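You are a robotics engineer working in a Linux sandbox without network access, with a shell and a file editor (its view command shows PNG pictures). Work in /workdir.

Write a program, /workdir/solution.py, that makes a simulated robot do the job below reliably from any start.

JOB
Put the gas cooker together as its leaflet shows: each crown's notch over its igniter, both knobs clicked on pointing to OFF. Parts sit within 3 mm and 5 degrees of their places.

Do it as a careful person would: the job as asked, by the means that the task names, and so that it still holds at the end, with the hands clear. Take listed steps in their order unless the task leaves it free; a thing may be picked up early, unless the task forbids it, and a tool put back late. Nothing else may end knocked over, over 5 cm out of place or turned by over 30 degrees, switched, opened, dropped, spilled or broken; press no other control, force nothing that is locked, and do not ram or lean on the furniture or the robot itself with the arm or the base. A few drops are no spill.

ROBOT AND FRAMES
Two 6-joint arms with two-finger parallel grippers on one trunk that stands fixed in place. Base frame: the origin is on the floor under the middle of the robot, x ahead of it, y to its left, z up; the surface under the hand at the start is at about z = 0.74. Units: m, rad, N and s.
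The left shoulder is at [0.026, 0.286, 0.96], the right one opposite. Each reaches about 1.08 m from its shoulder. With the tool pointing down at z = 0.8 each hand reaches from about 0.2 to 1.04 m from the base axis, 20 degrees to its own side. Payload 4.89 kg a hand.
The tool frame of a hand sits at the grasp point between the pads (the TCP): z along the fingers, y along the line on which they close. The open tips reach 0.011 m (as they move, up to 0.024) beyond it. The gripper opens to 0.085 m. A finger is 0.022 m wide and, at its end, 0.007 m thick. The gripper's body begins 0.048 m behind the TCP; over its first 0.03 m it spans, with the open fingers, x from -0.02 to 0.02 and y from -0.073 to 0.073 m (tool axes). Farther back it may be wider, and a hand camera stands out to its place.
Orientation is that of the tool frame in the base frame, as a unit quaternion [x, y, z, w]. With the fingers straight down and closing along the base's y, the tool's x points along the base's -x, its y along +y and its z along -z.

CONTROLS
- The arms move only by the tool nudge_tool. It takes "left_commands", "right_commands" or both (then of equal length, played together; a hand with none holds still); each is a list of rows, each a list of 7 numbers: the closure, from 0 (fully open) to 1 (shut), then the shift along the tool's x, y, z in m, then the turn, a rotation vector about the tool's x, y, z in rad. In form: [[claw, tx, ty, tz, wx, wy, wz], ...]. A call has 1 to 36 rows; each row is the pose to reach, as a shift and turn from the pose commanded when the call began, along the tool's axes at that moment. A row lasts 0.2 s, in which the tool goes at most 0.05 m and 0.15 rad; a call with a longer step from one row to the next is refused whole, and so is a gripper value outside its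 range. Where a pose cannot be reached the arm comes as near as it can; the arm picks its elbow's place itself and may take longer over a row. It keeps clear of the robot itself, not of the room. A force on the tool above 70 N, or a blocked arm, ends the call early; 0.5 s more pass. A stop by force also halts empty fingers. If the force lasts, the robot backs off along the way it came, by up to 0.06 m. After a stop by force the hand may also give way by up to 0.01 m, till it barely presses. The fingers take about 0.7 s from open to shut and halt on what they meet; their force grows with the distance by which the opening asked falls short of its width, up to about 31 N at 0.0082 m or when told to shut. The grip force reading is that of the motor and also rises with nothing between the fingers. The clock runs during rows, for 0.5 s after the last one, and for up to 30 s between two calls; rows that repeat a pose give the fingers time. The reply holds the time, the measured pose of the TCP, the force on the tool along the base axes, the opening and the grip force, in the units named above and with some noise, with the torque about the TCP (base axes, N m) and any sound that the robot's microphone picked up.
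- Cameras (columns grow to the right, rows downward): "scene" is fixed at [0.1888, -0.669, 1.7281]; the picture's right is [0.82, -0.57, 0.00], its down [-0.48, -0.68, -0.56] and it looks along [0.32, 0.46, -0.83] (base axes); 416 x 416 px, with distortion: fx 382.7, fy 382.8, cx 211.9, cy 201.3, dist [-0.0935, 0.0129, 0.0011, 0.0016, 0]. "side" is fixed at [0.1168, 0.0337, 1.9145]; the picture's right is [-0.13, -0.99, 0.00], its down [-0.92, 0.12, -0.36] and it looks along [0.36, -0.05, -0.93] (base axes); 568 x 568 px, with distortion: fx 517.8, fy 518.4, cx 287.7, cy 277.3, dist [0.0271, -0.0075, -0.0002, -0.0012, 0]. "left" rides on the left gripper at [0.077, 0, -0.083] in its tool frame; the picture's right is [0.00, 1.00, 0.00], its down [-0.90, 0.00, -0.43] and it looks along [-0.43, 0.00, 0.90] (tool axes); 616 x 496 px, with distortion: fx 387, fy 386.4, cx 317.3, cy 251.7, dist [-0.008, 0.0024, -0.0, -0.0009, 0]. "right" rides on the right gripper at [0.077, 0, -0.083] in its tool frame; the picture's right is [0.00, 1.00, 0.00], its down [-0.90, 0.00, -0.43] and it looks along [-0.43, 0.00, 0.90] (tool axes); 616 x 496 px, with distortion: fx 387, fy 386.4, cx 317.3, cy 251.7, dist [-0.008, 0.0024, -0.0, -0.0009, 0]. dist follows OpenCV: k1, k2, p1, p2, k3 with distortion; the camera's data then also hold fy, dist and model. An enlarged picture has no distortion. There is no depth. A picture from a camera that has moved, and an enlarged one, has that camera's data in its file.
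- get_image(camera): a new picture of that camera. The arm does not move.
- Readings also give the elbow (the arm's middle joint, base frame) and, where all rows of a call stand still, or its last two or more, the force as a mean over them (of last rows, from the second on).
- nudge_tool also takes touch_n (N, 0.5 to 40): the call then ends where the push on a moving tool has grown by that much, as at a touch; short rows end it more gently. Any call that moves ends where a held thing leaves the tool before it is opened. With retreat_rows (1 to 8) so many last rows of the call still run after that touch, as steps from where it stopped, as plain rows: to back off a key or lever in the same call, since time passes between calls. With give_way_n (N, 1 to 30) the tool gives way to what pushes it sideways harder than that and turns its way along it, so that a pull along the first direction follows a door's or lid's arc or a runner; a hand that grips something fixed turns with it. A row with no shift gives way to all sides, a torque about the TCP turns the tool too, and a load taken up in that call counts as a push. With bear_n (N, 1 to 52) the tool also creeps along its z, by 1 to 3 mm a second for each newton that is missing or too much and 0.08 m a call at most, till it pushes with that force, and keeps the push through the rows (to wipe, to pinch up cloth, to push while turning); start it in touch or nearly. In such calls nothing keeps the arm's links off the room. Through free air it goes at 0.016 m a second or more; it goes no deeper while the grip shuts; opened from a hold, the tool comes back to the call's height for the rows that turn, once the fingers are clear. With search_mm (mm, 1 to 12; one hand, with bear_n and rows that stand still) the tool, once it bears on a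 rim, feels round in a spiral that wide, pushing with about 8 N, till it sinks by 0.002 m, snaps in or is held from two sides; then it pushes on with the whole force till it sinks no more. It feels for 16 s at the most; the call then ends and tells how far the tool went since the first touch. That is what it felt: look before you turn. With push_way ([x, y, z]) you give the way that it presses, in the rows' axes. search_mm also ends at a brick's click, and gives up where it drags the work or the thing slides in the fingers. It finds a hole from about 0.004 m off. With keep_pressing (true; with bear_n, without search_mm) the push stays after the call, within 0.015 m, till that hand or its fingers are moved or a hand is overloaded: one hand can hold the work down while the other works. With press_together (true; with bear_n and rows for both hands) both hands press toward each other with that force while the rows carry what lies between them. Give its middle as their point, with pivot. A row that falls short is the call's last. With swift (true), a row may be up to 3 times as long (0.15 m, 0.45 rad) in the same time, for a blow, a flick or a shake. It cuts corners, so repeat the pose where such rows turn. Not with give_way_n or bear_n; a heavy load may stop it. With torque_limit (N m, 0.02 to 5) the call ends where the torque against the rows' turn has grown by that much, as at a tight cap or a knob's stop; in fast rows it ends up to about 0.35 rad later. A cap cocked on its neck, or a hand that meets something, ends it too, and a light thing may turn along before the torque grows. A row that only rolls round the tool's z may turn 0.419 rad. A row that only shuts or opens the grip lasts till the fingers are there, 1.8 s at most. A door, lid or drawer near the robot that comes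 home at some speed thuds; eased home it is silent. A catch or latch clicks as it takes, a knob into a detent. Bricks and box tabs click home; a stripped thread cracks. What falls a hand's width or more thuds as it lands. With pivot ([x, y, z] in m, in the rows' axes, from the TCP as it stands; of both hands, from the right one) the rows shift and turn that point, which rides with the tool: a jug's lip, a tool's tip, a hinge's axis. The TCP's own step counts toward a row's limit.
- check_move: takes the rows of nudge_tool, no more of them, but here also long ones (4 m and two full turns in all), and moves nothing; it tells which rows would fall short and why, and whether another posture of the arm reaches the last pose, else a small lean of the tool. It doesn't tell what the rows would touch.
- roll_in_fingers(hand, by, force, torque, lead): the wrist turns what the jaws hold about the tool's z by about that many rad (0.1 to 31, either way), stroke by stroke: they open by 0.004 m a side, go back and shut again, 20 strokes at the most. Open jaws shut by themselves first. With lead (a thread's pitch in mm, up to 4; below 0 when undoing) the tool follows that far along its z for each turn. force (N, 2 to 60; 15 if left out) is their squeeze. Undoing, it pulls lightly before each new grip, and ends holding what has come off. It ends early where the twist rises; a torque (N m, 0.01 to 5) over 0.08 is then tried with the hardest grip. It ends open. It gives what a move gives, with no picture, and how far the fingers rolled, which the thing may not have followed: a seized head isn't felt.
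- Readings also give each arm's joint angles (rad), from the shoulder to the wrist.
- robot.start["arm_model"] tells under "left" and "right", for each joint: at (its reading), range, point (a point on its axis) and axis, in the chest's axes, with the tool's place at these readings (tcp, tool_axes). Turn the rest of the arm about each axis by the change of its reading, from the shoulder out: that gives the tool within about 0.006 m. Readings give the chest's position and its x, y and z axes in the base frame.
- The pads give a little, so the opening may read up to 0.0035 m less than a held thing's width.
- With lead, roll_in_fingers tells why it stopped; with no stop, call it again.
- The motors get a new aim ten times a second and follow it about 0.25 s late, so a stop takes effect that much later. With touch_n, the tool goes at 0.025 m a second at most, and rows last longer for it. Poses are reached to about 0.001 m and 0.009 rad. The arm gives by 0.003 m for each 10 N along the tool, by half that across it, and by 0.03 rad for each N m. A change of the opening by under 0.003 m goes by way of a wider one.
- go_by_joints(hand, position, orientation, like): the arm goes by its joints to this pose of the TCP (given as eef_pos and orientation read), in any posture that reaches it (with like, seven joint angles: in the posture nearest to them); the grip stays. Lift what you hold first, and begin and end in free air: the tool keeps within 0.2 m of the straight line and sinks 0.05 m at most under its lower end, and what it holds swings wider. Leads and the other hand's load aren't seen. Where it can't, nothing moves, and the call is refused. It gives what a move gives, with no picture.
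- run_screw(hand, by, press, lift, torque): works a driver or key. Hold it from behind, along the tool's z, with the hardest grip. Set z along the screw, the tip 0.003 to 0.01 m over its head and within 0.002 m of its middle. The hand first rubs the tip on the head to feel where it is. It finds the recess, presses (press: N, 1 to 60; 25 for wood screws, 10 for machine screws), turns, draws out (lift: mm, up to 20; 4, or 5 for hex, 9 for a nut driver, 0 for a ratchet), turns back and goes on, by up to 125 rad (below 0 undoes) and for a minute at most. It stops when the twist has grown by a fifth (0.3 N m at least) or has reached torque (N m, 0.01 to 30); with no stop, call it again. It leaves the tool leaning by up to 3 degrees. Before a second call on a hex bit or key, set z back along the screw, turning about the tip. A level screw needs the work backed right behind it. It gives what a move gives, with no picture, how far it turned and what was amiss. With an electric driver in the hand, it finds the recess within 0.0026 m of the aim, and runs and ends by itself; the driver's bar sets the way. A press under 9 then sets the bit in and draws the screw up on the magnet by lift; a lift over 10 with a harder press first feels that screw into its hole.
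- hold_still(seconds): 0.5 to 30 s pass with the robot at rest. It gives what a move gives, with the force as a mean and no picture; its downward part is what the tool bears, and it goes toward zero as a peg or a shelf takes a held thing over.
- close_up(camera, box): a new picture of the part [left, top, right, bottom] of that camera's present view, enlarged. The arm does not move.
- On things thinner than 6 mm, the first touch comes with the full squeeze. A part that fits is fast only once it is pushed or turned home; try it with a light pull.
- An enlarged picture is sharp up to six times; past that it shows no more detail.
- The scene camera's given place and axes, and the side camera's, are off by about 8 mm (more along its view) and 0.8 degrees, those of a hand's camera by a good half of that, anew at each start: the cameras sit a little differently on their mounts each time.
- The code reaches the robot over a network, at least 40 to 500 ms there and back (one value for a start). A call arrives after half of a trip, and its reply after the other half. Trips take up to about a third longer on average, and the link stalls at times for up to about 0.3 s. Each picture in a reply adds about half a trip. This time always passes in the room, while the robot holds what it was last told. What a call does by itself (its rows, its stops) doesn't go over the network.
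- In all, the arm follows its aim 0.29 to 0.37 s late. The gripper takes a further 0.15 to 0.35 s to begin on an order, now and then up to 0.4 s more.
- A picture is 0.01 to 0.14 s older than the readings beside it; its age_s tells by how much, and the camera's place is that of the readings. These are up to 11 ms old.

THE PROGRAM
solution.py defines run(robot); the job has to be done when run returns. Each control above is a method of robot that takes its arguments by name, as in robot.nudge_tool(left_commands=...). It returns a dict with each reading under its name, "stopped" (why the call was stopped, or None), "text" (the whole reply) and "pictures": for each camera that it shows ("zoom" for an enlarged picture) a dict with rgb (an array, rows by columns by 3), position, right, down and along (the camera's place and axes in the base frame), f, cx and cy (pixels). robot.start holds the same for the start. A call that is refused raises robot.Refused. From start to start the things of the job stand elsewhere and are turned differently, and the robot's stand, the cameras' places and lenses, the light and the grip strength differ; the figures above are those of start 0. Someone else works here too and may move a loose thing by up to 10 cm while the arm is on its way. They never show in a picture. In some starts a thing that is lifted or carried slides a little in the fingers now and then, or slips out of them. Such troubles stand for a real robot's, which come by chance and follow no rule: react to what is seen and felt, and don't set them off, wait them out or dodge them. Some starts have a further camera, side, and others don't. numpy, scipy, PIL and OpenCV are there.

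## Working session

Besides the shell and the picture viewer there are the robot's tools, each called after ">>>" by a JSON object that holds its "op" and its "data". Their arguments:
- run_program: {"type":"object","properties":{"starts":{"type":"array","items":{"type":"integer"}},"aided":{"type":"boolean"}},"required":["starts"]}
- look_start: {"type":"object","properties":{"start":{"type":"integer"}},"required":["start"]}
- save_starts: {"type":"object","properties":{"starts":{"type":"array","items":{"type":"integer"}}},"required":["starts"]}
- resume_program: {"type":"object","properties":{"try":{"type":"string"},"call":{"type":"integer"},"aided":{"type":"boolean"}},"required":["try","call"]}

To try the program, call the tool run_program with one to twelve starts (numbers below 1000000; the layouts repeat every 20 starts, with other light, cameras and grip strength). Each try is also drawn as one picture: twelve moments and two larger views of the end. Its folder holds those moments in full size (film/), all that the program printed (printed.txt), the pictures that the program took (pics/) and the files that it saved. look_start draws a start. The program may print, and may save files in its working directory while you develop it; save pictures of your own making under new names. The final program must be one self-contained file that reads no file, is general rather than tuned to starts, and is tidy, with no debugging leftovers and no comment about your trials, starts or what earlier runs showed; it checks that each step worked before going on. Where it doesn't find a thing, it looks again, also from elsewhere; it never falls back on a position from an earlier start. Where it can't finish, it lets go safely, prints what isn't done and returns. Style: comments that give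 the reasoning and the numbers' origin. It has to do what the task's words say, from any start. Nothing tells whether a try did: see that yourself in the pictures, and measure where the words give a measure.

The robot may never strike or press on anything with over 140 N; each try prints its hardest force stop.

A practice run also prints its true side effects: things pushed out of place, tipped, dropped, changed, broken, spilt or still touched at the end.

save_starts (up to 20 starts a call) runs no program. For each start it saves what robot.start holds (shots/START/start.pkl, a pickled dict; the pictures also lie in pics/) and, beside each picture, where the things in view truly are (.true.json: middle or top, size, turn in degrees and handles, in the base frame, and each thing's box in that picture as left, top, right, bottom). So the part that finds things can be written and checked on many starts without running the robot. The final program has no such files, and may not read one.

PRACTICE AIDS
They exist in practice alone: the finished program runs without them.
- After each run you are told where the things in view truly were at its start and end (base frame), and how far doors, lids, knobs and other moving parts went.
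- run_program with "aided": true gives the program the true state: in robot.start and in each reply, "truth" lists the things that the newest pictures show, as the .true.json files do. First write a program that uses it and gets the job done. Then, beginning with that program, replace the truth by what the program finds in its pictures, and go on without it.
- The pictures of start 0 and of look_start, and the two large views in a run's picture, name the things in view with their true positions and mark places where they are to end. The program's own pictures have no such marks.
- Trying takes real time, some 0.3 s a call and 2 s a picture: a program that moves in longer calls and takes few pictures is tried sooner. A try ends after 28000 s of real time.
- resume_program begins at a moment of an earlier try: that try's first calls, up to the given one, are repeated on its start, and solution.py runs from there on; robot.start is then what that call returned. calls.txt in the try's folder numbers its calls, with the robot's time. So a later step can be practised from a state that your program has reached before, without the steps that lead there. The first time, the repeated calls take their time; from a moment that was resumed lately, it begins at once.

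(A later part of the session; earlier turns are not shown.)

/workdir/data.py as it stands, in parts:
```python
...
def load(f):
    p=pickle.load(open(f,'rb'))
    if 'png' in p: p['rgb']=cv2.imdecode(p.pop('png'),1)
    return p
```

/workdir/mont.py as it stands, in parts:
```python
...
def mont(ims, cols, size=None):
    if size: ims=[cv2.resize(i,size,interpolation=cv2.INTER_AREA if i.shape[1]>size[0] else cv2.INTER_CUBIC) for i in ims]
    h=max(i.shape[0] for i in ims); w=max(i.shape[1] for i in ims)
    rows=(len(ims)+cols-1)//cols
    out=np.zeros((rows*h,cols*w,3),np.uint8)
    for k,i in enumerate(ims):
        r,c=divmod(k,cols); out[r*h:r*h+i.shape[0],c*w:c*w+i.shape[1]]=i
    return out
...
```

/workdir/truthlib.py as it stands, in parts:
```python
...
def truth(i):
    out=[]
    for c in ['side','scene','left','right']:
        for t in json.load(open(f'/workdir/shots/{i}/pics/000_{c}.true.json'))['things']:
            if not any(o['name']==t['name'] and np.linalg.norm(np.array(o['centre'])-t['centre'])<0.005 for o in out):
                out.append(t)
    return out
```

```bash
cd /workdir; ls; ls src runs; cat src/a_geometry.py src/b_shapes.py
```

```text
ba.py
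ba2.py
built.py
data.py
dbg.py
ex1.py
ex2.py
ex3.py
ex4.py
ex5.py
he0.npy
lib0.py
meas.py
mont.py
pics
runs
shelf.py
shots
solution.py
src
start0
t1.py
t2.py
truthlib.py
v
runs:
002_start2
003_start0
004_start0
005_start0
006_start0
006_start5
007_start0
007_start11
007_start13
007_start16
007_start17
007_start2
007_start3
007_start6
007_start7
007_start9

src:
a_geometry.py
b_shapes.py
c_view.py
import itertools

import cv2
import numpy as np
from scipy import ndimage, optimize
from scipy.spatial.transform import Rotation

MM = 0.001
DEG = np.pi / 180
X, Y, Z = np.eye(3)


# ---------------------------------------------------------------------------
# Poses (4 x 4 matrices) and point sets
# ---------------------------------------------------------------------------

def frame(axes=None, origin=(0, 0, 0)):
    pose = np.eye(4)
    if axes is not None:
        pose[:3, :3] = axes
    pose[:3, 3] = origin
    return pose


def shift(vector):
    return frame(None, vector)


def turn(rotation_vector):
    return frame(cv2.Rodrigues(np.asarray(rotation_vector, float))[0])


def turned(pose, rotation_vector, about=None):
    """The pose turned about a point (its own origin if none is given), in base axes."""
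    about = pose[:3, 3] if about is None else np.asarray(about)
    return shift(about) @ turn(rotation_vector) @ shift(-about) @ pose


def inverse(pose):
    return frame(pose[:3, :3].T, -pose[:3, :3].T @ pose[:3, 3])


def apply(pose, points):
    return np.asarray(points) @ pose[:3, :3].T + pose[:3, 3]


def rotation_vector(axes):
    return Rotation.from_matrix(axes).as_rotvec()


def swing(start, end):
    """The shortest rotation that takes one unit vector to another."""
    axis = np.cross(start, end)
    sine = np.linalg.norm(axis)
    angle = np.arctan2(sine, np.dot(start, end))
    return axis / sine * angle if sine > 1e-9 else X * angle


def norm(vector):
    return np.linalg.norm(vector, axis=-1)


def wrap(angle, period=2 * np.pi):
    return (angle + period / 2) % period - period / 2


def tilt_of(pose):
    return np.arccos(np.clip(pose[2, 2], -1, 1))


def yaw_of(pose):
    return np.arctan2(pose[1, 0], pose[0, 0])


def heading(angle):
    return np.stack([np.cos(angle), np.sin(angle), np.zeros_like(angle)], axis=-1)


def circle(radius, z, count=48):
    return radius * heading(np.arange(count) * 2 * np.pi / count) + z * Z


def lathe(*profile, count=48):
    """Corner points of a solid of revolution, from (radius, height) pairs in mm."""
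    return np.vstack([circle(r * MM, z * MM, count) for r, z in profile])


def block(xs, ys, zs):
    """Corner points of a box, from its spans in mm."""
    return np.array(list(itertools.product(xs, ys, zs))) * MM


def rod(start, end, radius):
    """Corner points of a round wire with rounded ends, all in mm."""
    start, end = np.array(start) * MM, np.array(end) * MM
    length = norm(end - start) / MM
    ends = [(radius, 0), (0.7 * radius, -0.7 * radius), (radius, length), (0.7 * radius, length + 0.7 * radius)]
    return apply(shift(start) @ turn(swing(Z, (end - start) / norm(end - start))), lathe(*ends, count=16))


# ---------------------------------------------------------------------------
# The parts, the cooker and the gripper. All sizes (mm) were measured in
# enlarged pictures from a calibrated hand camera. A part's origin lies on its
# axis, level with its lowest point, and its z points up when it is fitted.
# ---------------------------------------------------------------------------

class Shape:
    """What is known of one type of thing.

    hulls: convex pieces; their common outline is looked for with the edge test named by cue.
    rings: further round edges, as (radius, height, side it is seen from, cue).
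    period: the turn about z after which it looks the same; 0 if it is round.
    """

    def __init__(self, kind, name, hulls, cue, rings=(), period=0.0, width=0.0):
        self.kind, self.name, self.hulls, self.cue = kind, name, hulls, cue
        self.rings, self.period, self.width = rings, period, width * MM
        self.corners = np.vstack(hulls)
        self.height = self.corners[:, 2].max()
        self.middle = Z * (self.height + self.corners[:, 2].min()) / 2


def pan_shape(name, burner):
    rim, hole = burner + 26, burner + 1.6
    rings = [(rim, 16, 1, 'any'), (rim - 3.3, 16, 1, 'any'), (rim - 9, 3, 1, 'any'), (hole, 3, 1, 'any'),
             (rim - 7, 0, -1, 'any'), (hole, 0, -1, 'any')]
    return Shape('pan', name + ' drip pan', [lathe((rim - 7, 0), (rim, 16))], 'any', rings, width=2 * rim)


def crown_shape(name, burner):
    rings = [(burner, 24, 1, 'any'), (burner - 8, 24, 1, 'hub'), (burner - 8, 10, -1, 'hub')]
    return Shape('crown', name + ' crown', [lathe((burner, 10), (burner, 24))], 'brass', rings,
                 period=2 * np.pi, width=2 * burner)


def cap_shape(name, burner):
    rim, spigot = burner + 1, burner - 17.5
    hulls = [lathe((rim, 8), (rim, 13.7), (0.7 * rim, 15.2), (0.3 * rim, 16)), lathe((spigot - 1, 0), (spigot, 1.5), (spigot, 8))]
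    return Shape('cap', name + ' cap', hulls, 'dark', width=2 * rim)


def grid_shape():
    wires = [rod((68, -68, 30), (68, 68, 30), 3), rod((68, 68, 3), (68, 68, 30), 3),
             rod((68, 0, 30), (68, 0, 47), 3), rod((68, 0, 47), (62, 0, 53), 3), rod((62, 0, 53), (28, 0, 53), 3)]
    hulls = [apply(turn(Z * k * np.pi / 2), wire) for k in range(4) for wire in wires]
    return Shape('grid', 'grid', hulls, 'dark', period=np.pi / 2, width=142)


def knob_shape():
    hulls = [lathe((18, 0), (18, 15), (17, 16)), block((-17.5, 17.5), (-5, 5), (15, 27.5))]
    return Shape('knob', 'knob', hulls, 'dark', period=2 * np.pi, width=36)


BURNER_RADIUS = {'large': 29, 'small': 23}
PANS = {name: pan_shape(name, r) for name, r in BURNER_RADIUS.items()}
CROWNS = {name: crown_shape(name, r) for name, r in BURNER_RADIUS.items()}
CAPS = {name: cap_shape(name, r) for name, r in BURNER_RADIUS.items()}
GRID, KNOB = grid_shape(), knob_shape()

# The cooker's origin lies on its top plate midway between the burners; x points
# from the knobs to the burners (the way to OFF) and y to the large burner.
BURNER_AT = {'large': np.array([0, 92, 0]) * MM, 'small': np.array([0, -92, 0]) * MM}
SPINDLE_OFFSET = np.array([-125, 0, 0]) * MM
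SOCKETS = np.array([at + corner for at in BURNER_AT.values() for corner in block((-68, 68), (-68, 68), (0,))])
SOCKET = lathe((9.2, 0), (9.2, 9), count=32)
COOKER = Shape('cooker', 'cooker', [SOCKET + at for at in SOCKETS], 'dark')
PLATE_HEIGHT = 60 * MM


def finger_reach(opening):
    """How far the tips stand beyond the TCP. The fingers swing on 57.5 mm links,
    which gives the stated 11 mm when open and 24 mm when shut."""
    return (np.sqrt(57.5 ** 2 - (opening / MM / 2 - 5.5) ** 2) - 33) * MM


def gripper_hulls(opening):
    """Convex pieces round the fingers and their links, in the tool frame."""
    half, tip = opening / MM / 2, finger_reach(opening) / MM
    one = [block((-11, 11), (half, half + 7), (tip - 38, tip)),
           np.vstack([block((-8, 8), (half + 7, half + 13), (tip - 5,)), block((-8, 8), (half + 7, half + 17), (tip - 14, tip - 40))]),
           np.vstack([block((-14, 14), (half + 2, half + 22), (tip - 39, tip - 52)), block((-14, 14), (half + 36,), (tip - 50, tip - 60))]),
           np.vstack([block((-20, 20), (half + 2, half + 20), (tip - 46,)), block((-20, 20), (5, 70), (-85,))])]
    return one + [piece * [1, -1, 1] for piece in one]
```

```bash
cd /workdir; cat src/c_view.py dbg.py t1.py lib0.py ex5.py
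```

```text
# ---------------------------------------------------------------------------
# Pictures, and fitting shapes to their edges
# ---------------------------------------------------------------------------

def lightness(rgb):
    """Low only on black things: the blue boards count as light even in shadow."""
    return rgb.max(axis=-1) + 1.5 * np.maximum(rgb[..., 2] - rgb[..., 0], 0)


def brassiness(rgb):
    """About 0.5 on brass, under 0.25 on the cream plate and the table."""
    return np.maximum(np.minimum(rgb[..., 0], rgb[..., 1]) - rgb[..., 2], 0) / (rgb.max(axis=-1) + 12)


# How well the colours just inside and outside an edge suit each type of edge; 1 is certain.
CUES = {'dark': lambda inner, outer: np.log((lightness(outer) + 8) / (lightness(inner) + 8)) / 0.6,
        'brass': lambda inner, outer: (brassiness(inner) - np.maximum(brassiness(outer), 0.1)) / 0.2,
        'hub': lambda inner, outer: (brassiness(outer) - np.maximum(brassiness(inner), 0.1)) / 0.2,
        'any': lambda inner, outer: norm(outer - inner) / (norm(outer + inner) / 2 + 40) / 0.25}


class View:
    """A hand camera's picture, freed of distortion, with the place it was taken from."""

    def __init__(self, picture, camera_on_tool, mount, opening):
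        axes = np.column_stack([picture[key] for key in ('right', 'down', 'along')])
        self.nominal = frame(Rotation.from_matrix(axes).as_matrix(), picture['position'])
        self.tool = self.nominal @ inverse(camera_on_tool)
        self.focal = np.array([picture['f'], picture.get('fy', picture['f'])])
        self.centre = np.array([picture['cx'], picture['cy']])
        self.opening = opening
        rgb = np.asarray(picture['rgb'], np.float32)
        self.size = np.array(rgb.shape[1::-1])
        if 'dist' in picture:
            lens = np.diag([*self.focal, 1.0])
            lens[:2, 2] = self.centre
            maps = cv2.initUndistortRectifyMap(lens, np.asarray(picture['dist'], float), None, lens,
                                               rgb.shape[1::-1], cv2.CV_32FC1)
            rgb = cv2.remap(rgb, *maps, cv2.INTER_LINEAR, borderMode=cv2.BORDER_REPLICATE)
        self.rgb = cv2.GaussianBlur(rgb, (0, 0), 0.6)
        self.set_mount(mount)

    def set_mount(self, mount):
        """Take in how the camera truly sits (a pose in its stated frame), and mask the fingers."""
        self.pose = self.nominal @ mount
        self.eye = self.pose[:3, 3]
        self.hidden = np.zeros(self.size[::-1], np.uint8)
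        self.cover(self.hidden, [apply(self.tool, piece) for piece in gripper_hulls(self.opening)])
        self.hidden = cv2.dilate(self.hidden, np.ones((7, 7), np.uint8))
        self.hidden[:3] = self.hidden[-3:] = self.hidden[:, :3] = self.hidden[:, -3:] = 1

    def cover(self, mask, hulls):
        for hull in hulls:
            outline = cv2.convexHull(np.clip(self.project(hull), -2000, 2000).astype(np.float32))
            cv2.fillConvexPoly(mask, np.round(outline * 16).astype(np.int32), 1, shift=4)

    def local(self, points, pose=None):
        pose = self.pose if pose is None else pose
        return (np.asarray(points) - pose[:3, 3]) @ pose[:3, :3]

    def project(self, points, pose=None):
        local = self.local(points, pose)
        return local[..., :2] / np.maximum(local[..., 2:], 0.01) * self.focal + self.centre

    def scale(self, point):
        """Pixels to the metre at a point."""
        return self.focal[0] / max(self.local(point)[2], 0.01)

    def ray(self, pixels):
        flat = (np.asarray(pixels) - self.centre) / self.focal
        return np.concatenate([flat, np.ones_like(flat[..., :1])], axis=-1) @ self.pose[:3, :3].T

    def on_level(self, pixels, z):
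        ray = self.ray(pixels)
        return self.eye + ray * (z - self.eye[2]) / np.minimum(ray[..., 2:], -0.05)

    def lookup(self, mask, pixels):
        at = np.clip(np.round(pixels).astype(int), 0, self.size - 1)
        return mask[at[..., 1], at[..., 0]]

    def sees(self, points):
        return self.lookup(self.hidden, self.project(points)) == 0

    def sample(self, pixels):
        pixels = np.asarray(pixels, np.float32)
        grid = pixels.reshape(-1, pixels.shape[-2], 2)
        colours = cv2.remap(self.rgb, grid, None, cv2.INTER_LINEAR, borderMode=cv2.BORDER_REPLICATE)
        return colours.reshape(*pixels.shape[:-1], 3)

    def colours(self, points):
        return self.sample(self.project(points))


def outline_of(view, points, spacing):
    """Evenly spaced points on the outline of a convex piece, and the outward normals in the picture."""
    pixels = view.project(points)
    order = cv2.convexHull(pixels.astype(np.float32), returnPoints=False).ravel()
    order = np.append(order, order[0])
    steps = np.diff(pixels[order], axis=0)
    lengths = norm(steps) + 1e-9
    ends = np.cumsum(lengths)
    along = np.linspace(0, ends[-1], int(np.clip(ends[-1] / spacing, 12, 200)), endpoint=False)
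    edge = np.searchsorted(ends, along, side='right')
    left = ((ends[edge] - along) / lengths[edge])[:, None]
    normals = steps[edge, ::-1] * [1, -1] / lengths[edge, None]
    return left * points[order[edge]] + (1 - left) * points[order[edge + 1]], normals


def contours(shape, pose, view, blocked=None):
    """The edges a thing would show: a list of (cue, points, normals), and the share of them in sight."""
    hulls = [apply(pose, hull) for hull in shape.hulls]
    covered = np.zeros_like(view.hidden)
    if len(hulls) > 1:
        view.cover(covered, hulls)
    points, normals = map(np.vstack, zip(*(outline_of(view, hull, 4.0) for hull in hulls)))
    free = view.lookup(covered, view.project(points) + 2.5 * normals) == 0
    edges = [(shape.cue, points[free], normals[free])]
    eye = apply(inverse(pose), view.eye)
    for radius, z, side, cue in shape.rings:
        if side * (eye[2] - z * MM) < 0.2 * norm(eye):
            continue
        ring = circle(radius * MM, z * MM, 72)
        if shape.kind == 'pan' and 0 < z < 16:
            # The floor shows only where the line of sight passes inside the rim.
            at_rim = ring + (eye - ring) * (16 - z) * MM / (eye[2] - z * MM)
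            ring = ring[norm(at_rim[:, :2]) < shape.width / 2 - 4 * MM]
        points = apply(pose, ring)
        tangent = view.project(points + 0.01 * np.cross(pose[:3, 2], points - pose[:3, 3])) - view.project(points)
        edges.append((cue, points, -side * tangent[:, ::-1] * [1, -1] / norm(tangent)[:, None]))
    hidden = view.hidden if blocked is None else view.hidden | blocked
    shown = []
    for cue, points, normals in edges:
        keep = view.lookup(hidden, view.project(points)) == 0
        if keep.any():
            shown.append((cue, points[keep], normals[keep]))
    return shown, sum(len(e[1]) for e in shown) / max(sum(len(e[1]) for e in edges), 1)


def match_edges(view, cue, points, normals, reach):
    """Look along each normal for the best edge within reach (pixels); give its offset and quality."""
    steps = np.arange(-np.ceil(reach) - 2, np.ceil(reach) + 2.1, 0.5)
    profile = view.sample(view.project(points)[:, None] + steps[None, :, None] * normals[:, None])
    slope = norm(profile[:, 2:] - profile[:, :-2])
    before, peak, after = slope[:, 2:-4], slope[:, 3:-3], slope[:, 4:-2]
    quality = np.clip(CUES[cue](profile[:, :-8], profile[:, 8:]), 0, None)
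    # A true edge holds much of the contrast in its steepest pixel; a soft shadow or grain does not.
    quality *= (peak >= before) & (peak > after) & (peak > 0.22 * norm(profile[:, 8:] - profile[:, :-8]))
    steps = steps[4:-4]
    merit = np.tanh(0.7 * quality) * np.sqrt(peak) / (1 + (steps / reach) ** 2)
    best = np.arange(len(points)), merit.argmax(axis=1)
    bend = np.minimum(before[best] - 2 * peak[best] + after[best], -1e-6)
    return steps[best[1]] + 0.25 * np.clip((before[best] - after[best]) / bend, -1, 1), np.minimum(quality[best], 1)


def gather(shape, pose, view, reach, blocked=None):
    """All edge matches of a thing in a view: points, normals, offsets, qualities; and the share in sight."""
    edges, share = contours(shape, pose, view, blocked)
    if not edges:
        return None, 0.0
    reach = np.clip(reach * view.scale(pose[:3, 3]), 1.5, 40)
    rows = [(points, normals, *match_edges(view, cue, points, normals, reach)) for cue, points, normals in edges]
    return [np.concatenate(column) for column in zip(*rows)], share


FREE = (0.05, 0.05, 0.05, 1.0, 1.0, 1.0)
LEVEL = (0.05, 0.05, 0.05, 1e-5, 1e-5, 1.0)


def fit(shape, pose, views, reaches, spread=FREE, blocked=None):
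    """Move a thing till its edges lie on the pictures' edges.

    reaches: how far (mm) to look for edges in each round.
    spread: how far it may plausibly lie from the given pose (x, y, z in m, then turns in rad).
    blocked: for each view, a mask of what other things hide.
    """
    prior = np.diag(np.asarray(spread, float) ** -2.0)
    moved = np.zeros(6)
    for reach in reaches:
        centre = apply(pose, shape.middle)
        rows, offsets, qualities, widths = [], [], [], []
        for view, mask in zip(views, blocked or [None] * len(views)):
            found, _ = gather(shape, pose, view, reach * MM, mask)
            if found is None:
                continue
            points, normals, offset, quality = found
            local = view.local(points)
            across = normals * view.focal / local[:, 2:]
            pull = np.column_stack([across, -(across * local[:, :2]).sum(axis=1) / local[:, 2]]) @ view.pose[:3, :3].T
            rows.append(np.hstack([pull, np.cross(points - centre, pull)]))
            offsets.append(offset)
            qualities.append(quality)
            widths.append(np.full(len(offset), max(0.3 * reach * MM * view.scale(centre), 0.5)))
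        if not rows:
            break
        rows, offsets, qualities, widths = map(np.concatenate, (rows, offsets, qualities, widths))
        # A round thing's turn about its own axis cannot be seen, so it is held still.
        damping = np.zeros((6, 6))
        damping[3:, 3:] = np.outer(pose[:3, 2], pose[:3, 2]) * (1e8 if shape.kind in ('pan', 'crown', 'cap') else 0)
        damping += np.diag([1e3] * 3 + [3.0] * 3)
        step = np.zeros(6)
        for slack in (3, 1.5, 1, 1):
            weights = qualities / (1 + ((offsets - rows @ step) / (slack * widths)) ** 2) ** 2 / (4 * widths ** 2)
            weighted = rows.T * weights
            step = np.linalg.solve(weighted @ rows + prior + damping, weighted @ offsets - prior @ moved)
        pose = shift(step[:3]) @ turned(pose, step[3:], centre)
        moved += step
    return pose


def agreement(shape, pose, view, blocked=None):
    """The share (0 to 1) of a thing's edges in sight that the picture bears out, and the share in sight."""
    found, share = gather(shape, pose, view, 0.8 * MM, blocked)
    if found is None:
        return 0.0, 0.0
    slack = max(0.4 * MM * view.scale(pose[:3, 3]), 1.0)
    return float(np.mean(found[3] * np.exp(-0.5 * (found[2] / slack) ** 2))), share
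import glob,pickle,numpy as np,cv2,time,sys
from mont import mont
from data import load
import os
_src=''.join(open(f).read() for f in sorted(glob.glob('/workdir/src/*.py')))
open('/workdir/built.py','w').write(_src)
from built import *
np.set_printoptions(precision=4,suppress=True,linewidth=170)
CAMT=frame(np.array([[0,1,0],[-.9026,0,-.4305],[-.4305,0,.9026]]).T,[0.077,0,-0.083]); CAMT[:3,:3]=Rotation.from_matrix(CAMT[:3,:3]).as_matrix()
def mnt(he): return shift(he[:3])@turn(he[3:])
def draw(view,items,zoom=1,crop=None,gain=1.0,mask=False):
    im=np.clip(255*(view.rgb/255)**(1/gain),0,255).astype(np.uint8)[:,:,::-1].copy()
    if mask: im[view.hidden>0]=im[view.hidden>0]//2+np.uint8([60,0,60])
    o=np.zeros(2)
    if crop is not None:
        c=view.project(crop[0]); h=int(crop[1]*view.scale(crop[0])); o=np.round(c-h).astype(int)
        im=cv2.warpAffine(im,np.float32([[1,0,-o[0]],[0,1,-o[1]]]),(2*h,2*h)); zoom=crop[2]/(2*h)
    im=cv2.resize(im,None,fx=zoom,fy=zoom,interpolation=cv2.INTER_CUBIC)
    for shape,pose in items:
        for cue,P,n in contours(shape,pose,view)[0]:
            for q in (view.project(P)-o+.5)*zoom-.5: cv2.circle(im,tuple(np.round(q*4).astype(int)),3,(0,0,255),-1,cv2.LINE_AA,2)
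        if shape.kind in('crown','knob'):
            a=(view.project(apply(pose,[[0,0,shape.height],[shape.width/2,0,shape.height]]))-o+.5)*zoom-.5
            cv2.line(im,tuple(a[0].astype(int)),tuple(a[1].astype(int)),(0,255,0),1)
    return im
from dbg import *
HE=mnt([-0.001,0.00061,-0.00625,-0.00805,0.00336,0.00947])
def V(n,r='003',w=.085): return View(load(f'runs/{r}_start0/{n}.pkl'),CAMT,HE,w)
ims=[]
for nm,sh,p,yaw in [('Lcr',CROWNS['large'],(.501,-.349,.748),0),('Lcap',CAPS['large'],(.595,-.349,.748),0),('Lpan',PANS['large'],(.413,-.48,.748),0),('knob',KNOB,(.677,.039,.74),-4),('grid',GRID,(.645,-.504,.744),-12)]:
    vs=[V(nm+'_0'),V(nm+'_1')]
    t=time.time();T=fit(sh,shift(p)@turn(Z*yaw*DEG),vs,(5,4,3,2,1,1,.6,.6))
    print(nm,T[:3,3],tilt_of(T)/DEG,yaw_of(T)/DEG,[agreement(sh,T,v) for v in vs],time.time()-t)
    ims+=[draw(v,[(sh,T)],gain=1.5) for v in vs]
for k in (0,10): ims.append(draw(V(f'fing_{k}','004',.085*(1-k/10)),[],gain=2,mask=True))
cv2.imwrite('v/p1.png',mont(ims,4,(493,400)))
import numpy as np, cv2, pickle, time
from scipy.spatial.transform import Rotation as Rot
DOWN=np.array([[-1.,0,0],[0,1,0],[0,0,-1]])
CAM=np.array([0.077,0,-0.083])
def Rz(a): return Rot.from_rotvec([0,0,a]).as_matrix()
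def Ry(a): return Rot.from_rotvec([0,a,0]).as_matrix()
def Rx(a): return Rot.from_rotvec([a,0,0]).as_matrix()
class Bot:
    def __init__(s,robot):
        s.r=robot; s.last=robot.start; s.claw={'left':0.,'right':0.}; s.n=0
    def pose(s,h):
        return np.array(s.last[h+'_eef_pos']), Rot.from_quat(s.last[h+'_orientation']).as_matrix()
    def rows(s,h,p,R,step=0.04,turn=0.13,claw=None):
        p0,R0=s.pose(h); d=R0.T@(np.array(p)-p0); w=Rot.from_matrix(R0.T@R).as_rotvec()
        n=int(max(1,np.ceil(np.linalg.norm(d)/step),np.ceil(np.linalg.norm(w)/turn)))
        c=s.claw[h] if claw is None else claw
        return [[c,*(d*k/n),*(w*k/n)] for k in range(1,n+1)]
    def move(s,h,p,R=None,step=0.04,claw=None,hold=0,**kw):
        if R is None: R=s.pose(h)[1]
        if claw is not None: s.claw[h]=claw
        for _ in range(5):
            rows=s.rows(h,p,R,step)
            rows+= [rows[-1]]*hold
            s.last=s.r.nudge_tool(**{h+'_commands':[[float(v) for v in r] for r in rows[:36]]},**kw)
            if len(rows)<=36 or s.last['stopped']: break
        return s.last
    def grip(s,h,c,n=1):
        s.claw[h]=c
        s.last=s.r.nudge_tool(**{h+'_commands':[[c,0,0,0,0,0,0]]*n}); return s.last
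    def look(s,h,target,dist,yaw=0,tilt=0,**kw):
        # tilt: camera's axis from straight down
        R=Rz(yaw)@Ry(-(tilt-np.arcsin(.43)))@DOWN
        along=R@np.array([-.43,0,.9028]); c=np.array(target)-dist*along
        return s.move(h,c-R@CAM,R,**kw)
    def save(s,name,rep,cam=None):
        for k,p in rep['pictures'].items():
            if cam and k!=cam: continue
            cv2.imwrite(f'{name}.png',p['rgb'][:,:,::-1])
            pickle.dump({**p,'truth':rep.get('truth'),'rd':{a:b for a,b in rep.items() if a not in('pictures','truth')}},open(f'{name}.pkl','wb'))
    def shot(s,name,h):
        rep=s.r.get_image(camera=h); s.save(name,rep,h); return rep
    def zoom(s,name,h,box):
        rep=s.r.close_up(camera=h,box=[int(b) for b in box]); s.save(name,rep,'zoom'); return rep
def project(pic,P):
    d=np.atleast_2d(P)-pic['position']; z=d@pic['along']
    return np.stack([pic['cx']+pic['f']*(d@pic['right'])/z,pic['cy']+pic.get('fy',pic['f'])*(d@pic['down'])/z],-1)
def show(tag,r,h):
    print(tag,'t',r['t'],'pos',r[h+'_eef_pos'],'F',r[h+'_wrist_force'],'T',r[h+'_torque'],'w',r[h+'_gripper_width'],'g',r[h+'_grasp_force'],'stop',r['stopped'],{k:v for k,v in r.items() if not k.startswith(('left','right','chest')) and k not in('pictures','truth','text','t','stopped')})
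def run(robot):
    b=Bot(robot)
    T=robot.start['truth']
    body=[t for t in T if t['name']=='cooker body'][0]
    C=np.array([*body['centre'][:2],0.80])
    pickle.dump(T,open('truth.pkl','wb'))
    def cam(h,c,yaw,tilt):
        R=Rz(np.radians(yaw))@Ry(-(np.radians(tilt)-np.arcsin(.43)))@DOWN
        return b.move(h,np.array(c)-R@CAM,R,hold=2,step=.048)
    def snap(name,h):
        rep=robot.get_image(camera=h); p=rep['pictures'][h]
        pickle.dump({**{k:v for k,v in p.items() if k!='rgb'},'png':cv2.imencode('.png',p['rgb'])[1],'w':b.last[h+'_gripper_width']},open(name+'.pkl','wb'))
    for h,o,s in (('right','left',-1),('left','right',1)):
        b.move(o,[0.40,-s*0.40,1.05],DOWN,step=.048)
        for k,(x,y,tilt) in enumerate([(.44,.36,5),(.62,.36,15),(.62,.10,15),(.44,.10,5)]):
            cam(h,[x,s*y,1.16],0,tilt); snap(f'sv_{h}{k}',h)
        for k,(yaw,tilt,d) in enumerate([(0,0,.30),(0,40,.30),(80,15,.30),(-80,15,.30)]):
            if k==3: b.look(h,C,d,0,np.radians(tilt),step=.048)
            b.look(h,C,d,np.radians(yaw),np.radians(tilt),hold=2,step=.048); snap(f'cal_{h}{k}',h)
        b.look(h,C,.3,0,np.radians(15),step=.048)
        for i,t in enumerate(T):
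            if t['name'] in('cooker body','parts board','gas cooker leaflet'): continue
            if (t['centre'][1]-C[1])*s<0: continue
            P=np.array(t['centre']); up=1.0 if P[0]>C[0]+.14 and abs(P[1]-C[1])<.27 else 0
            for k,(dx,dy) in enumerate([(-.02,0),(-.13,-s*.07)]):
                cam(h,P+[dx-.03*up,dy,.27],0,[15,25][k]); snap(f'p{i}_{h}{k}',h)
        b.move(h,[0.45,s*0.3,1.05],DOWN,step=.048)
```

```bash
cd /workdir; cat t2.py | head -40; python3 -c "
import json
print(json.dumps(json.load(open('shots/0/pics/'+sorted(__import__('os').listdir('shots/0/pics'))[0])))[:600])
"; ls shots/0/pics; cat truthlib.py data.py mont.py; python3 -c "
from truthlib import truth
for t in truth(0): print(t)
"; cat > t3.py <<'E'
from dbg import *
ims=[]
for h in ('left','right'):
  for k in range(4):
    p=load(f'runs/007_start3/sv_{h}{k}.pkl'); ims.append(p['rgb'][:,:,::-1])
cv2.imwrite('v/p1.png',mont(ims,4,(493,400)))
E
python3 t3.py
```

```text
from dbg import *
import re
for l in open('runs/004_start0/printed.txt'):
    m=re.match(r'(right|left)(\d) t \S+ pos (\[.*?\])',l)
    if m:
        p=load(f'runs/004_start0/cal_{m[1]}{m[2]}.pkl'); v=View(p,CAMT,np.eye(4),.085)
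        e=np.array(eval(m[3])); print(m[1],m[2],'world diff mm',((v.tool[:3,3]-e)*1000).round(1),'tool',(v.tool[:3,:3].T@(v.tool[:3,3]-e)*1000).round(1))
for i in range(0,20,2):
    s=pickle.load(open(f'shots/{i}/start.pkl','rb'))
    print(i,[((View(s['pictures'][h],CAMT,np.eye(4),.085).tool[:3,3]-s[h+'_eef_pos'])*1000).round(1) for h in('left','right')],[((np.array(s['arm_model'][h]['tcp'])+[0,0,.96]-s[h+'_eef_pos'])*1000).round(1) for h in('left','right')])
{"position": [0.4625, 0.1607, 1.1537], "right": [0.0004, 1.0, 0.0006], "down": [0.9026, -0.0006, 0.4305], "along": [0.4305, 0.0004, -0.9026], "f": 387.0, "cx": 317.3, "cy": 251.7, "fy": 386.4, "dist": [-0.008, 0.0024, -0.0, -0.0009, 0], "model": "radial", "age_s": 0.116}
000_left.json
000_left.png
000_left.true.json
000_right.json
000_right.png
000_right.true.json
000_scene.json
000_scene.png
000_scene.true.json
000_side.json
000_side.png
000_side.true.json
import json,glob,numpy as np
def truth(i):
    out=[]
    for c in ['side','scene','left','right']:
        for t in json.load(open(f'/workdir/shots/{i}/pics/000_{c}.true.json'))['things']:
            if not any(o['name']==t['name'] and np.linalg.norm(np.array(o['centre'])-t['centre'])<0.005 for o in out):
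                out.append(t)
    return out
import pickle,glob,numpy as np,cv2
def load(f):
    p=pickle.load(open(f,'rb'))
    if 'png' in p: p['rgb']=cv2.imdecode(p.pop('png'),1)
    return p
import sys, numpy as np, cv2
def mont(ims, cols, size=None):
    if size: ims=[cv2.resize(i,size,interpolation=cv2.INTER_AREA if i.shape[1]>size[0] else cv2.INTER_CUBIC) for i in ims]
    h=max(i.shape[0] for i in ims); w=max(i.shape[1] for i in ims)
    rows=(len(ims)+cols-1)//cols
    out=np.zeros((rows*h,cols*w,3),np.uint8)
    for k,i in enumerate(ims):
        r,c=divmod(k,cols); out[r*h:r*h+i.shape[0],c*w:c*w+i.shape[1]]=i
    return out
if __name__=='__main__':
    out=sys.argv[1]; cols=int(sys.argv[2]); ims=[cv2.imread(f) for f in sys.argv[3:]]
    cv2.imwrite(out,mont(ims,cols))
{'name': 'cooker body', 'centre': [0.504, -0.07, 0.788], 'size': [0.376, 0.272, 0.096], 'yaw': -90.0, 'tilt': 0, 'foot_top_z': [0.74, 0.836], 'box': [226, 241, 405, 369]}
{'name': 'large drip pan', 'centre': [0.413, -0.48, 0.756], 'size': [0.108, 0.108, 0.016], 'yaw': -57.0, 'tilt': 0, 'foot_top_z': [0.748, 0.764], 'box': [471, 295, 519, 341]}
{'name': 'large burner crown', 'centre': [0.501, -0.349, 0.76], 'size': [0.057, 0.057, 0.024], 'yaw': 137.0, 'tilt': 0, 'foot_top_z': [0.748, 0.772], 'box': [417, 276, 444, 301]}
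{'name': 'large cooker ring cap', 'centre': [0.595, -0.349, 0.756], 'size': [0.059, 0.059, 0.016], 'yaw': -21.0, 'tilt': 0, 'foot_top_z': [0.748, 0.764], 'box': [408, 241, 433, 264]}
{'name': 'square cooker grid', 'centre': [0.645, -0.504, 0.772], 'size': [0.143, 0.143, 0.056], 'yaw': 78.0, 'tilt': 3, 'foot_top_z': [0.74, 0.804], 'box': [447, 197, 514, 258]}
{'name': 'small drip pan', 'centre': [0.382, 0.323, 0.756], 'size': [0.096, 0.096, 0.016], 'yaw': -170.0, 'tilt': 0, 'foot_top_z': [0.748, 0.764], 'box': [119, 352, 164, 397]}
{'name': 'small burner crown', 'centre': [0.519, 0.18, 0.76], 'size': [0.045, 0.045, 0.024], 'yaw': -26.0, 'tilt': 0, 'foot_top_z': [0.748, 0.772], 'box': [193, 297, 214, 317]}
{'name': 'small cooker ring cap', 'centre': [0.691, 0.207, 0.756], 'size': [0.047, 0.047, 0.016], 'yaw': 80.0, 'tilt': 0, 'foot_top_z': [0.748, 0.764], 'box': [180, 234, 198, 252]}
{'name': 'square cooker grid', 'centre': [0.643, 0.394, 0.772], 'size': [0.143, 0.143, 0.056], 'yaw': 156.0, 'tilt': 3, 'foot_top_z': [0.74, 0.804], 'box': [68, 254, 133, 306]}
{'name': 'gas knob', 'centre': [0.677, 0.039, 0.754], 'size': [0.036, 0.036, 0.028], 'yaw': -94.0, 'tilt': 0, 'foot_top_z': [0.74, 0.768], 'box': [250, 232, 265, 250]}
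{'name': 'gas knob', 'centre': [0.392, 0.201, 0.762], 'size': [0.036, 0.036, 0.028], 'yaw': -20.0, 'tilt': 0, 'foot_top_z': [0.748, 0.776], 'box': [189, 355, 207, 372]}
{'name': 'parts board', 'centre': [0.528, 0.276, 0.744], 'size': [0.26, 0.33, 0.008], 'yaw': -88.0, 'tilt': 0, 'foot_top_z': [0.74, 0.748], 'box': [105, 240, 227, 390]}
{'name': 'gas cooker leaflet', 'centre': [0.833, -0.062, 0.873], 'size': [0.42, 0.193, 0.265], 'yaw': -87.0, 'tilt': 0, 'foot_top_z': [0.74, 1.005], 'box': [189, 84, 383, 227]}
{'name': 'parts board', 'centre': [0.503, -0.421, 0.744], 'size': [0.26, 0.33, 0.008], 'yaw': -93.0, 'tilt': 0, 'foot_top_z': [0.74, 0.748], 'box': [394, 222, 528, 359]}
```

View /workdir/v/p1.png

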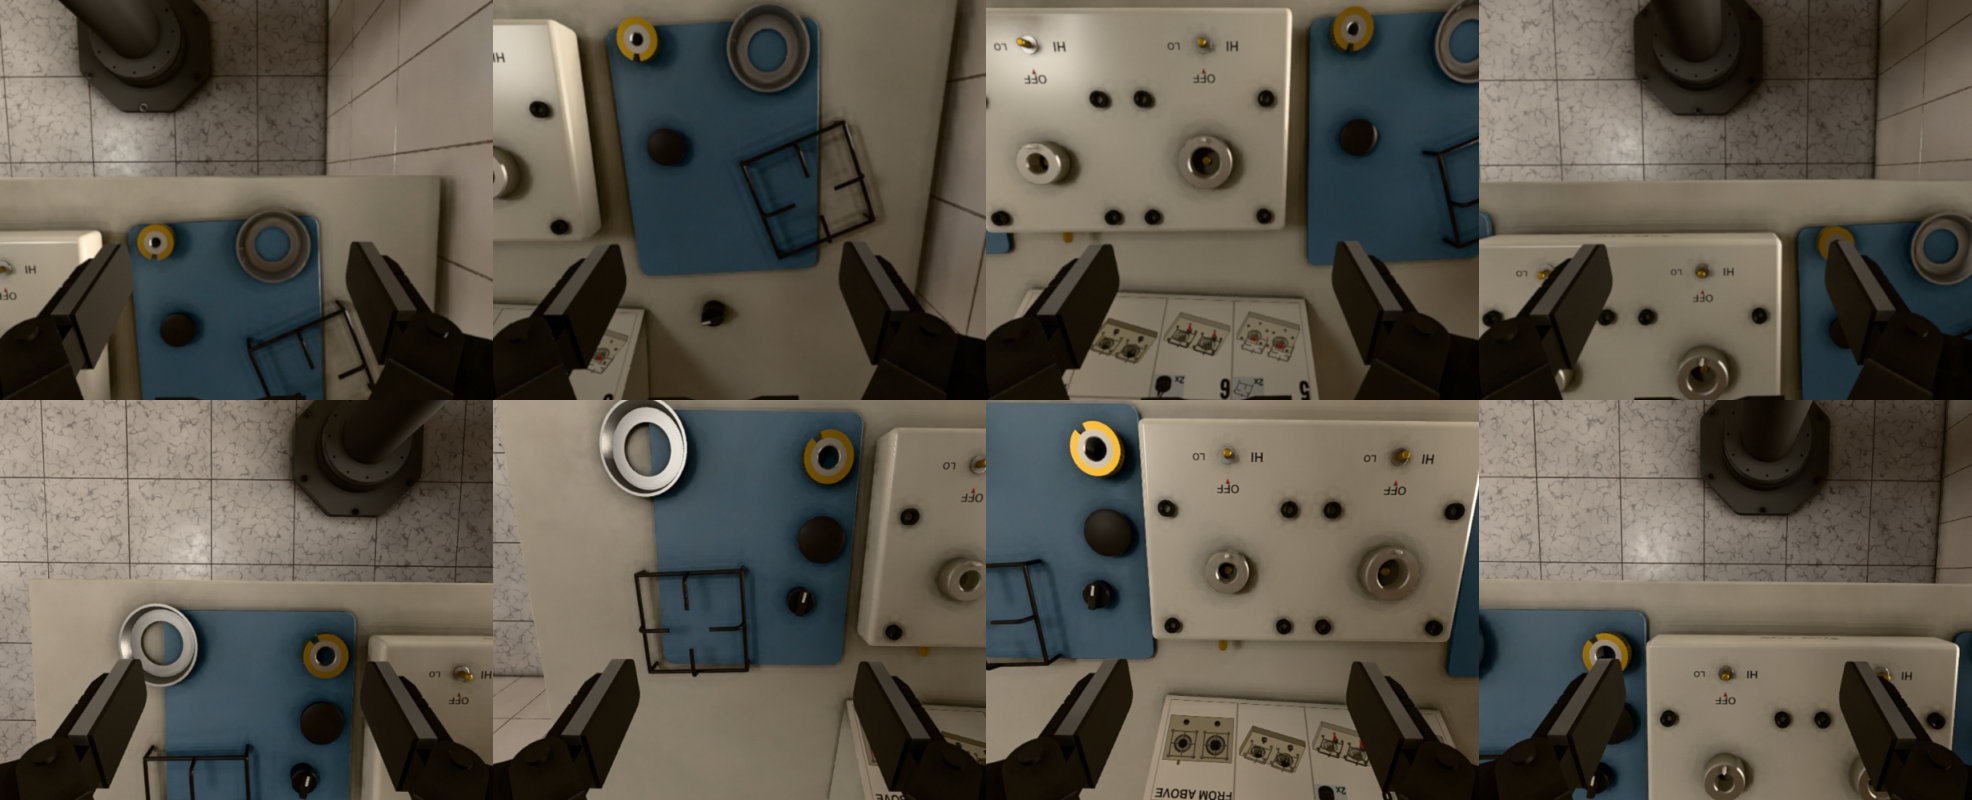

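View /workdir/start0/pics/000_side.png

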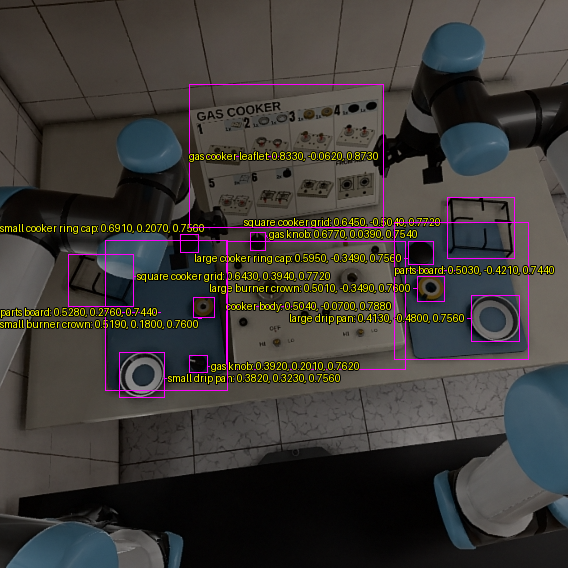

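```bash
cd /workdir; ls runs/003_start0/*.pkl runs/004_start0/*.pkl runs/005_start0/*.pkl runs/006_start0/*.pkl runs/006_start5/*.pkl | sed 's/runs\///' | tr '\n' ' '; python3 t1.py
```

```text
003_start0/Lcap_0.pkl 003_start0/Lcap_1.pkl 003_start0/Lcr_0.pkl 003_start0/Lcr_1.pkl 003_start0/Lpan_0.pkl 003_start0/Lpan_1.pkl 003_start0/bL_0.pkl 003_start0/bL_1.pkl 003_start0/bS_0.pkl 003_start0/bS_1.pkl 003_start0/body.pkl 003_start0/grid_0.pkl 003_start0/grid_1.pkl 003_start0/kL_0.pkl 003_start0/kL_1.pkl 003_start0/kS_0.pkl 003_start0/kS_1.pkl 003_start0/knob_0.pkl 003_start0/knob_1.pkl 003_start0/leaf.pkl 003_start0/leaf_00.pkl 003_start0/leaf_01.pkl 003_start0/leaf_02.pkl 003_start0/leaf_03.pkl 003_start0/leaf_10.pkl 003_start0/leaf_11.pkl 003_start0/leaf_12.pkl 003_start0/leaf_13.pkl 004_start0/bL_0.pkl 004_start0/bL_1.pkl 004_start0/bL_2.pkl 004_start0/bS_0.pkl 004_start0/bS_1.pkl 004_start0/bS_2.pkl 004_start0/cal_left0.pkl 004_start0/cal_left1.pkl 004_start0/cal_left2.pkl 004_start0/cal_left3.pkl 004_start0/cal_left4.pkl 004_start0/cal_left5.pkl 004_start0/cal_left6.pkl 004_start0/cal_left7.pkl 004_start0/cal_left8.pkl 004_start0/cal_left9.pkl 004_start0/cal_right0.pkl 004_start0/cal_right1.pkl 004_start0/cal_right2.pkl 004_start0/cal_right3.pkl 004_start0/cal_right4.pkl 004_start0/cal_right5.pkl 004_start0/cal_right6.pkl 004_start0/cal_right7.pkl 004_start0/cal_right8.pkl 004_start0/cal_right9.pkl 004_start0/fing_0.pkl 004_start0/fing_10.pkl 004_start0/fing_2.pkl 004_start0/fing_4.pkl 004_start0/fing_6.pkl 004_start0/fing_8.pkl 004_start0/kL_0.pkl 004_start0/kL_1.pkl 004_start0/kL_2.pkl 004_start0/so_0.pkl 004_start0/so_1.pkl 004_start0/so_2.pkl 005_start0/cap_held.pkl 005_start0/cap_pre.pkl 005_start0/cap_side.pkl 005_start0/cap_under.pkl 005_start0/crown_held.pkl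 005_start0/crown_pre.pkl 005_start0/crown_side.pkl 005_start0/crown_under.pkl 005_start0/grid_held.pkl 005_start0/grid_pre.pkl 005_start0/grid_side.pkl 005_start0/knob_held.pkl 005_start0/knob_pre.pkl 005_start0/knob_side.pkl 005_start0/knob_under.pkl 005_start0/pan_held.pkl 005_start0/pan_pre.pkl 005_start0/pan_side.pkl 006_start0/gA_held.pkl 006_start0/gB_held.pkl 006_start0/gC_held.pkl 006_start0/gD_held.pkl 006_start0/pA_held.pkl 006_start0/pB_held.pkl 006_start5/gA_held.pkl 006_start5/gB_held.pkl 006_start5/gC_held.pkl 006_start5/gD_held.pkl 006_start5/pA_held.pkl 006_start5/pB_held.pkl Lcr [ 0.5013 -0.3492  0.7479] 0.2926922685123793 0.00026458193444959133 [(0.9326092887180963, 1.0), (0.8798619759506887, 1.0)] 0.1081991195678711
Lcap [ 0.5964 -0.349   0.7447] 8.40632535858272 0.07339839371003667 [(0.9701954432245355, 1.0), (0.31389922829941824, 1.0)] 0.06581783294677734
Lpan [ 0.4133 -0.4798  0.7479] 0.19177976213869305 0.0001774911966226135 [(0.9499299629927543, 1.0), (0.8248971769916339, 1.0)] 0.11643195152282715
knob [0.6782 0.0392 0.7389] 4.670583062894214 -3.772992593317977 [(0.8123405920511074, 1.0), (0.6454539304135757, 1.0)] 0.05820178985595703
grid [ 0.6435 -0.5042  0.7435] 3.6419179118112495 -12.039145960400703 [(0.6104168295787864, 0.991869918699187), (0.5235640478732894, 1.0)] 0.28853487968444824
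```

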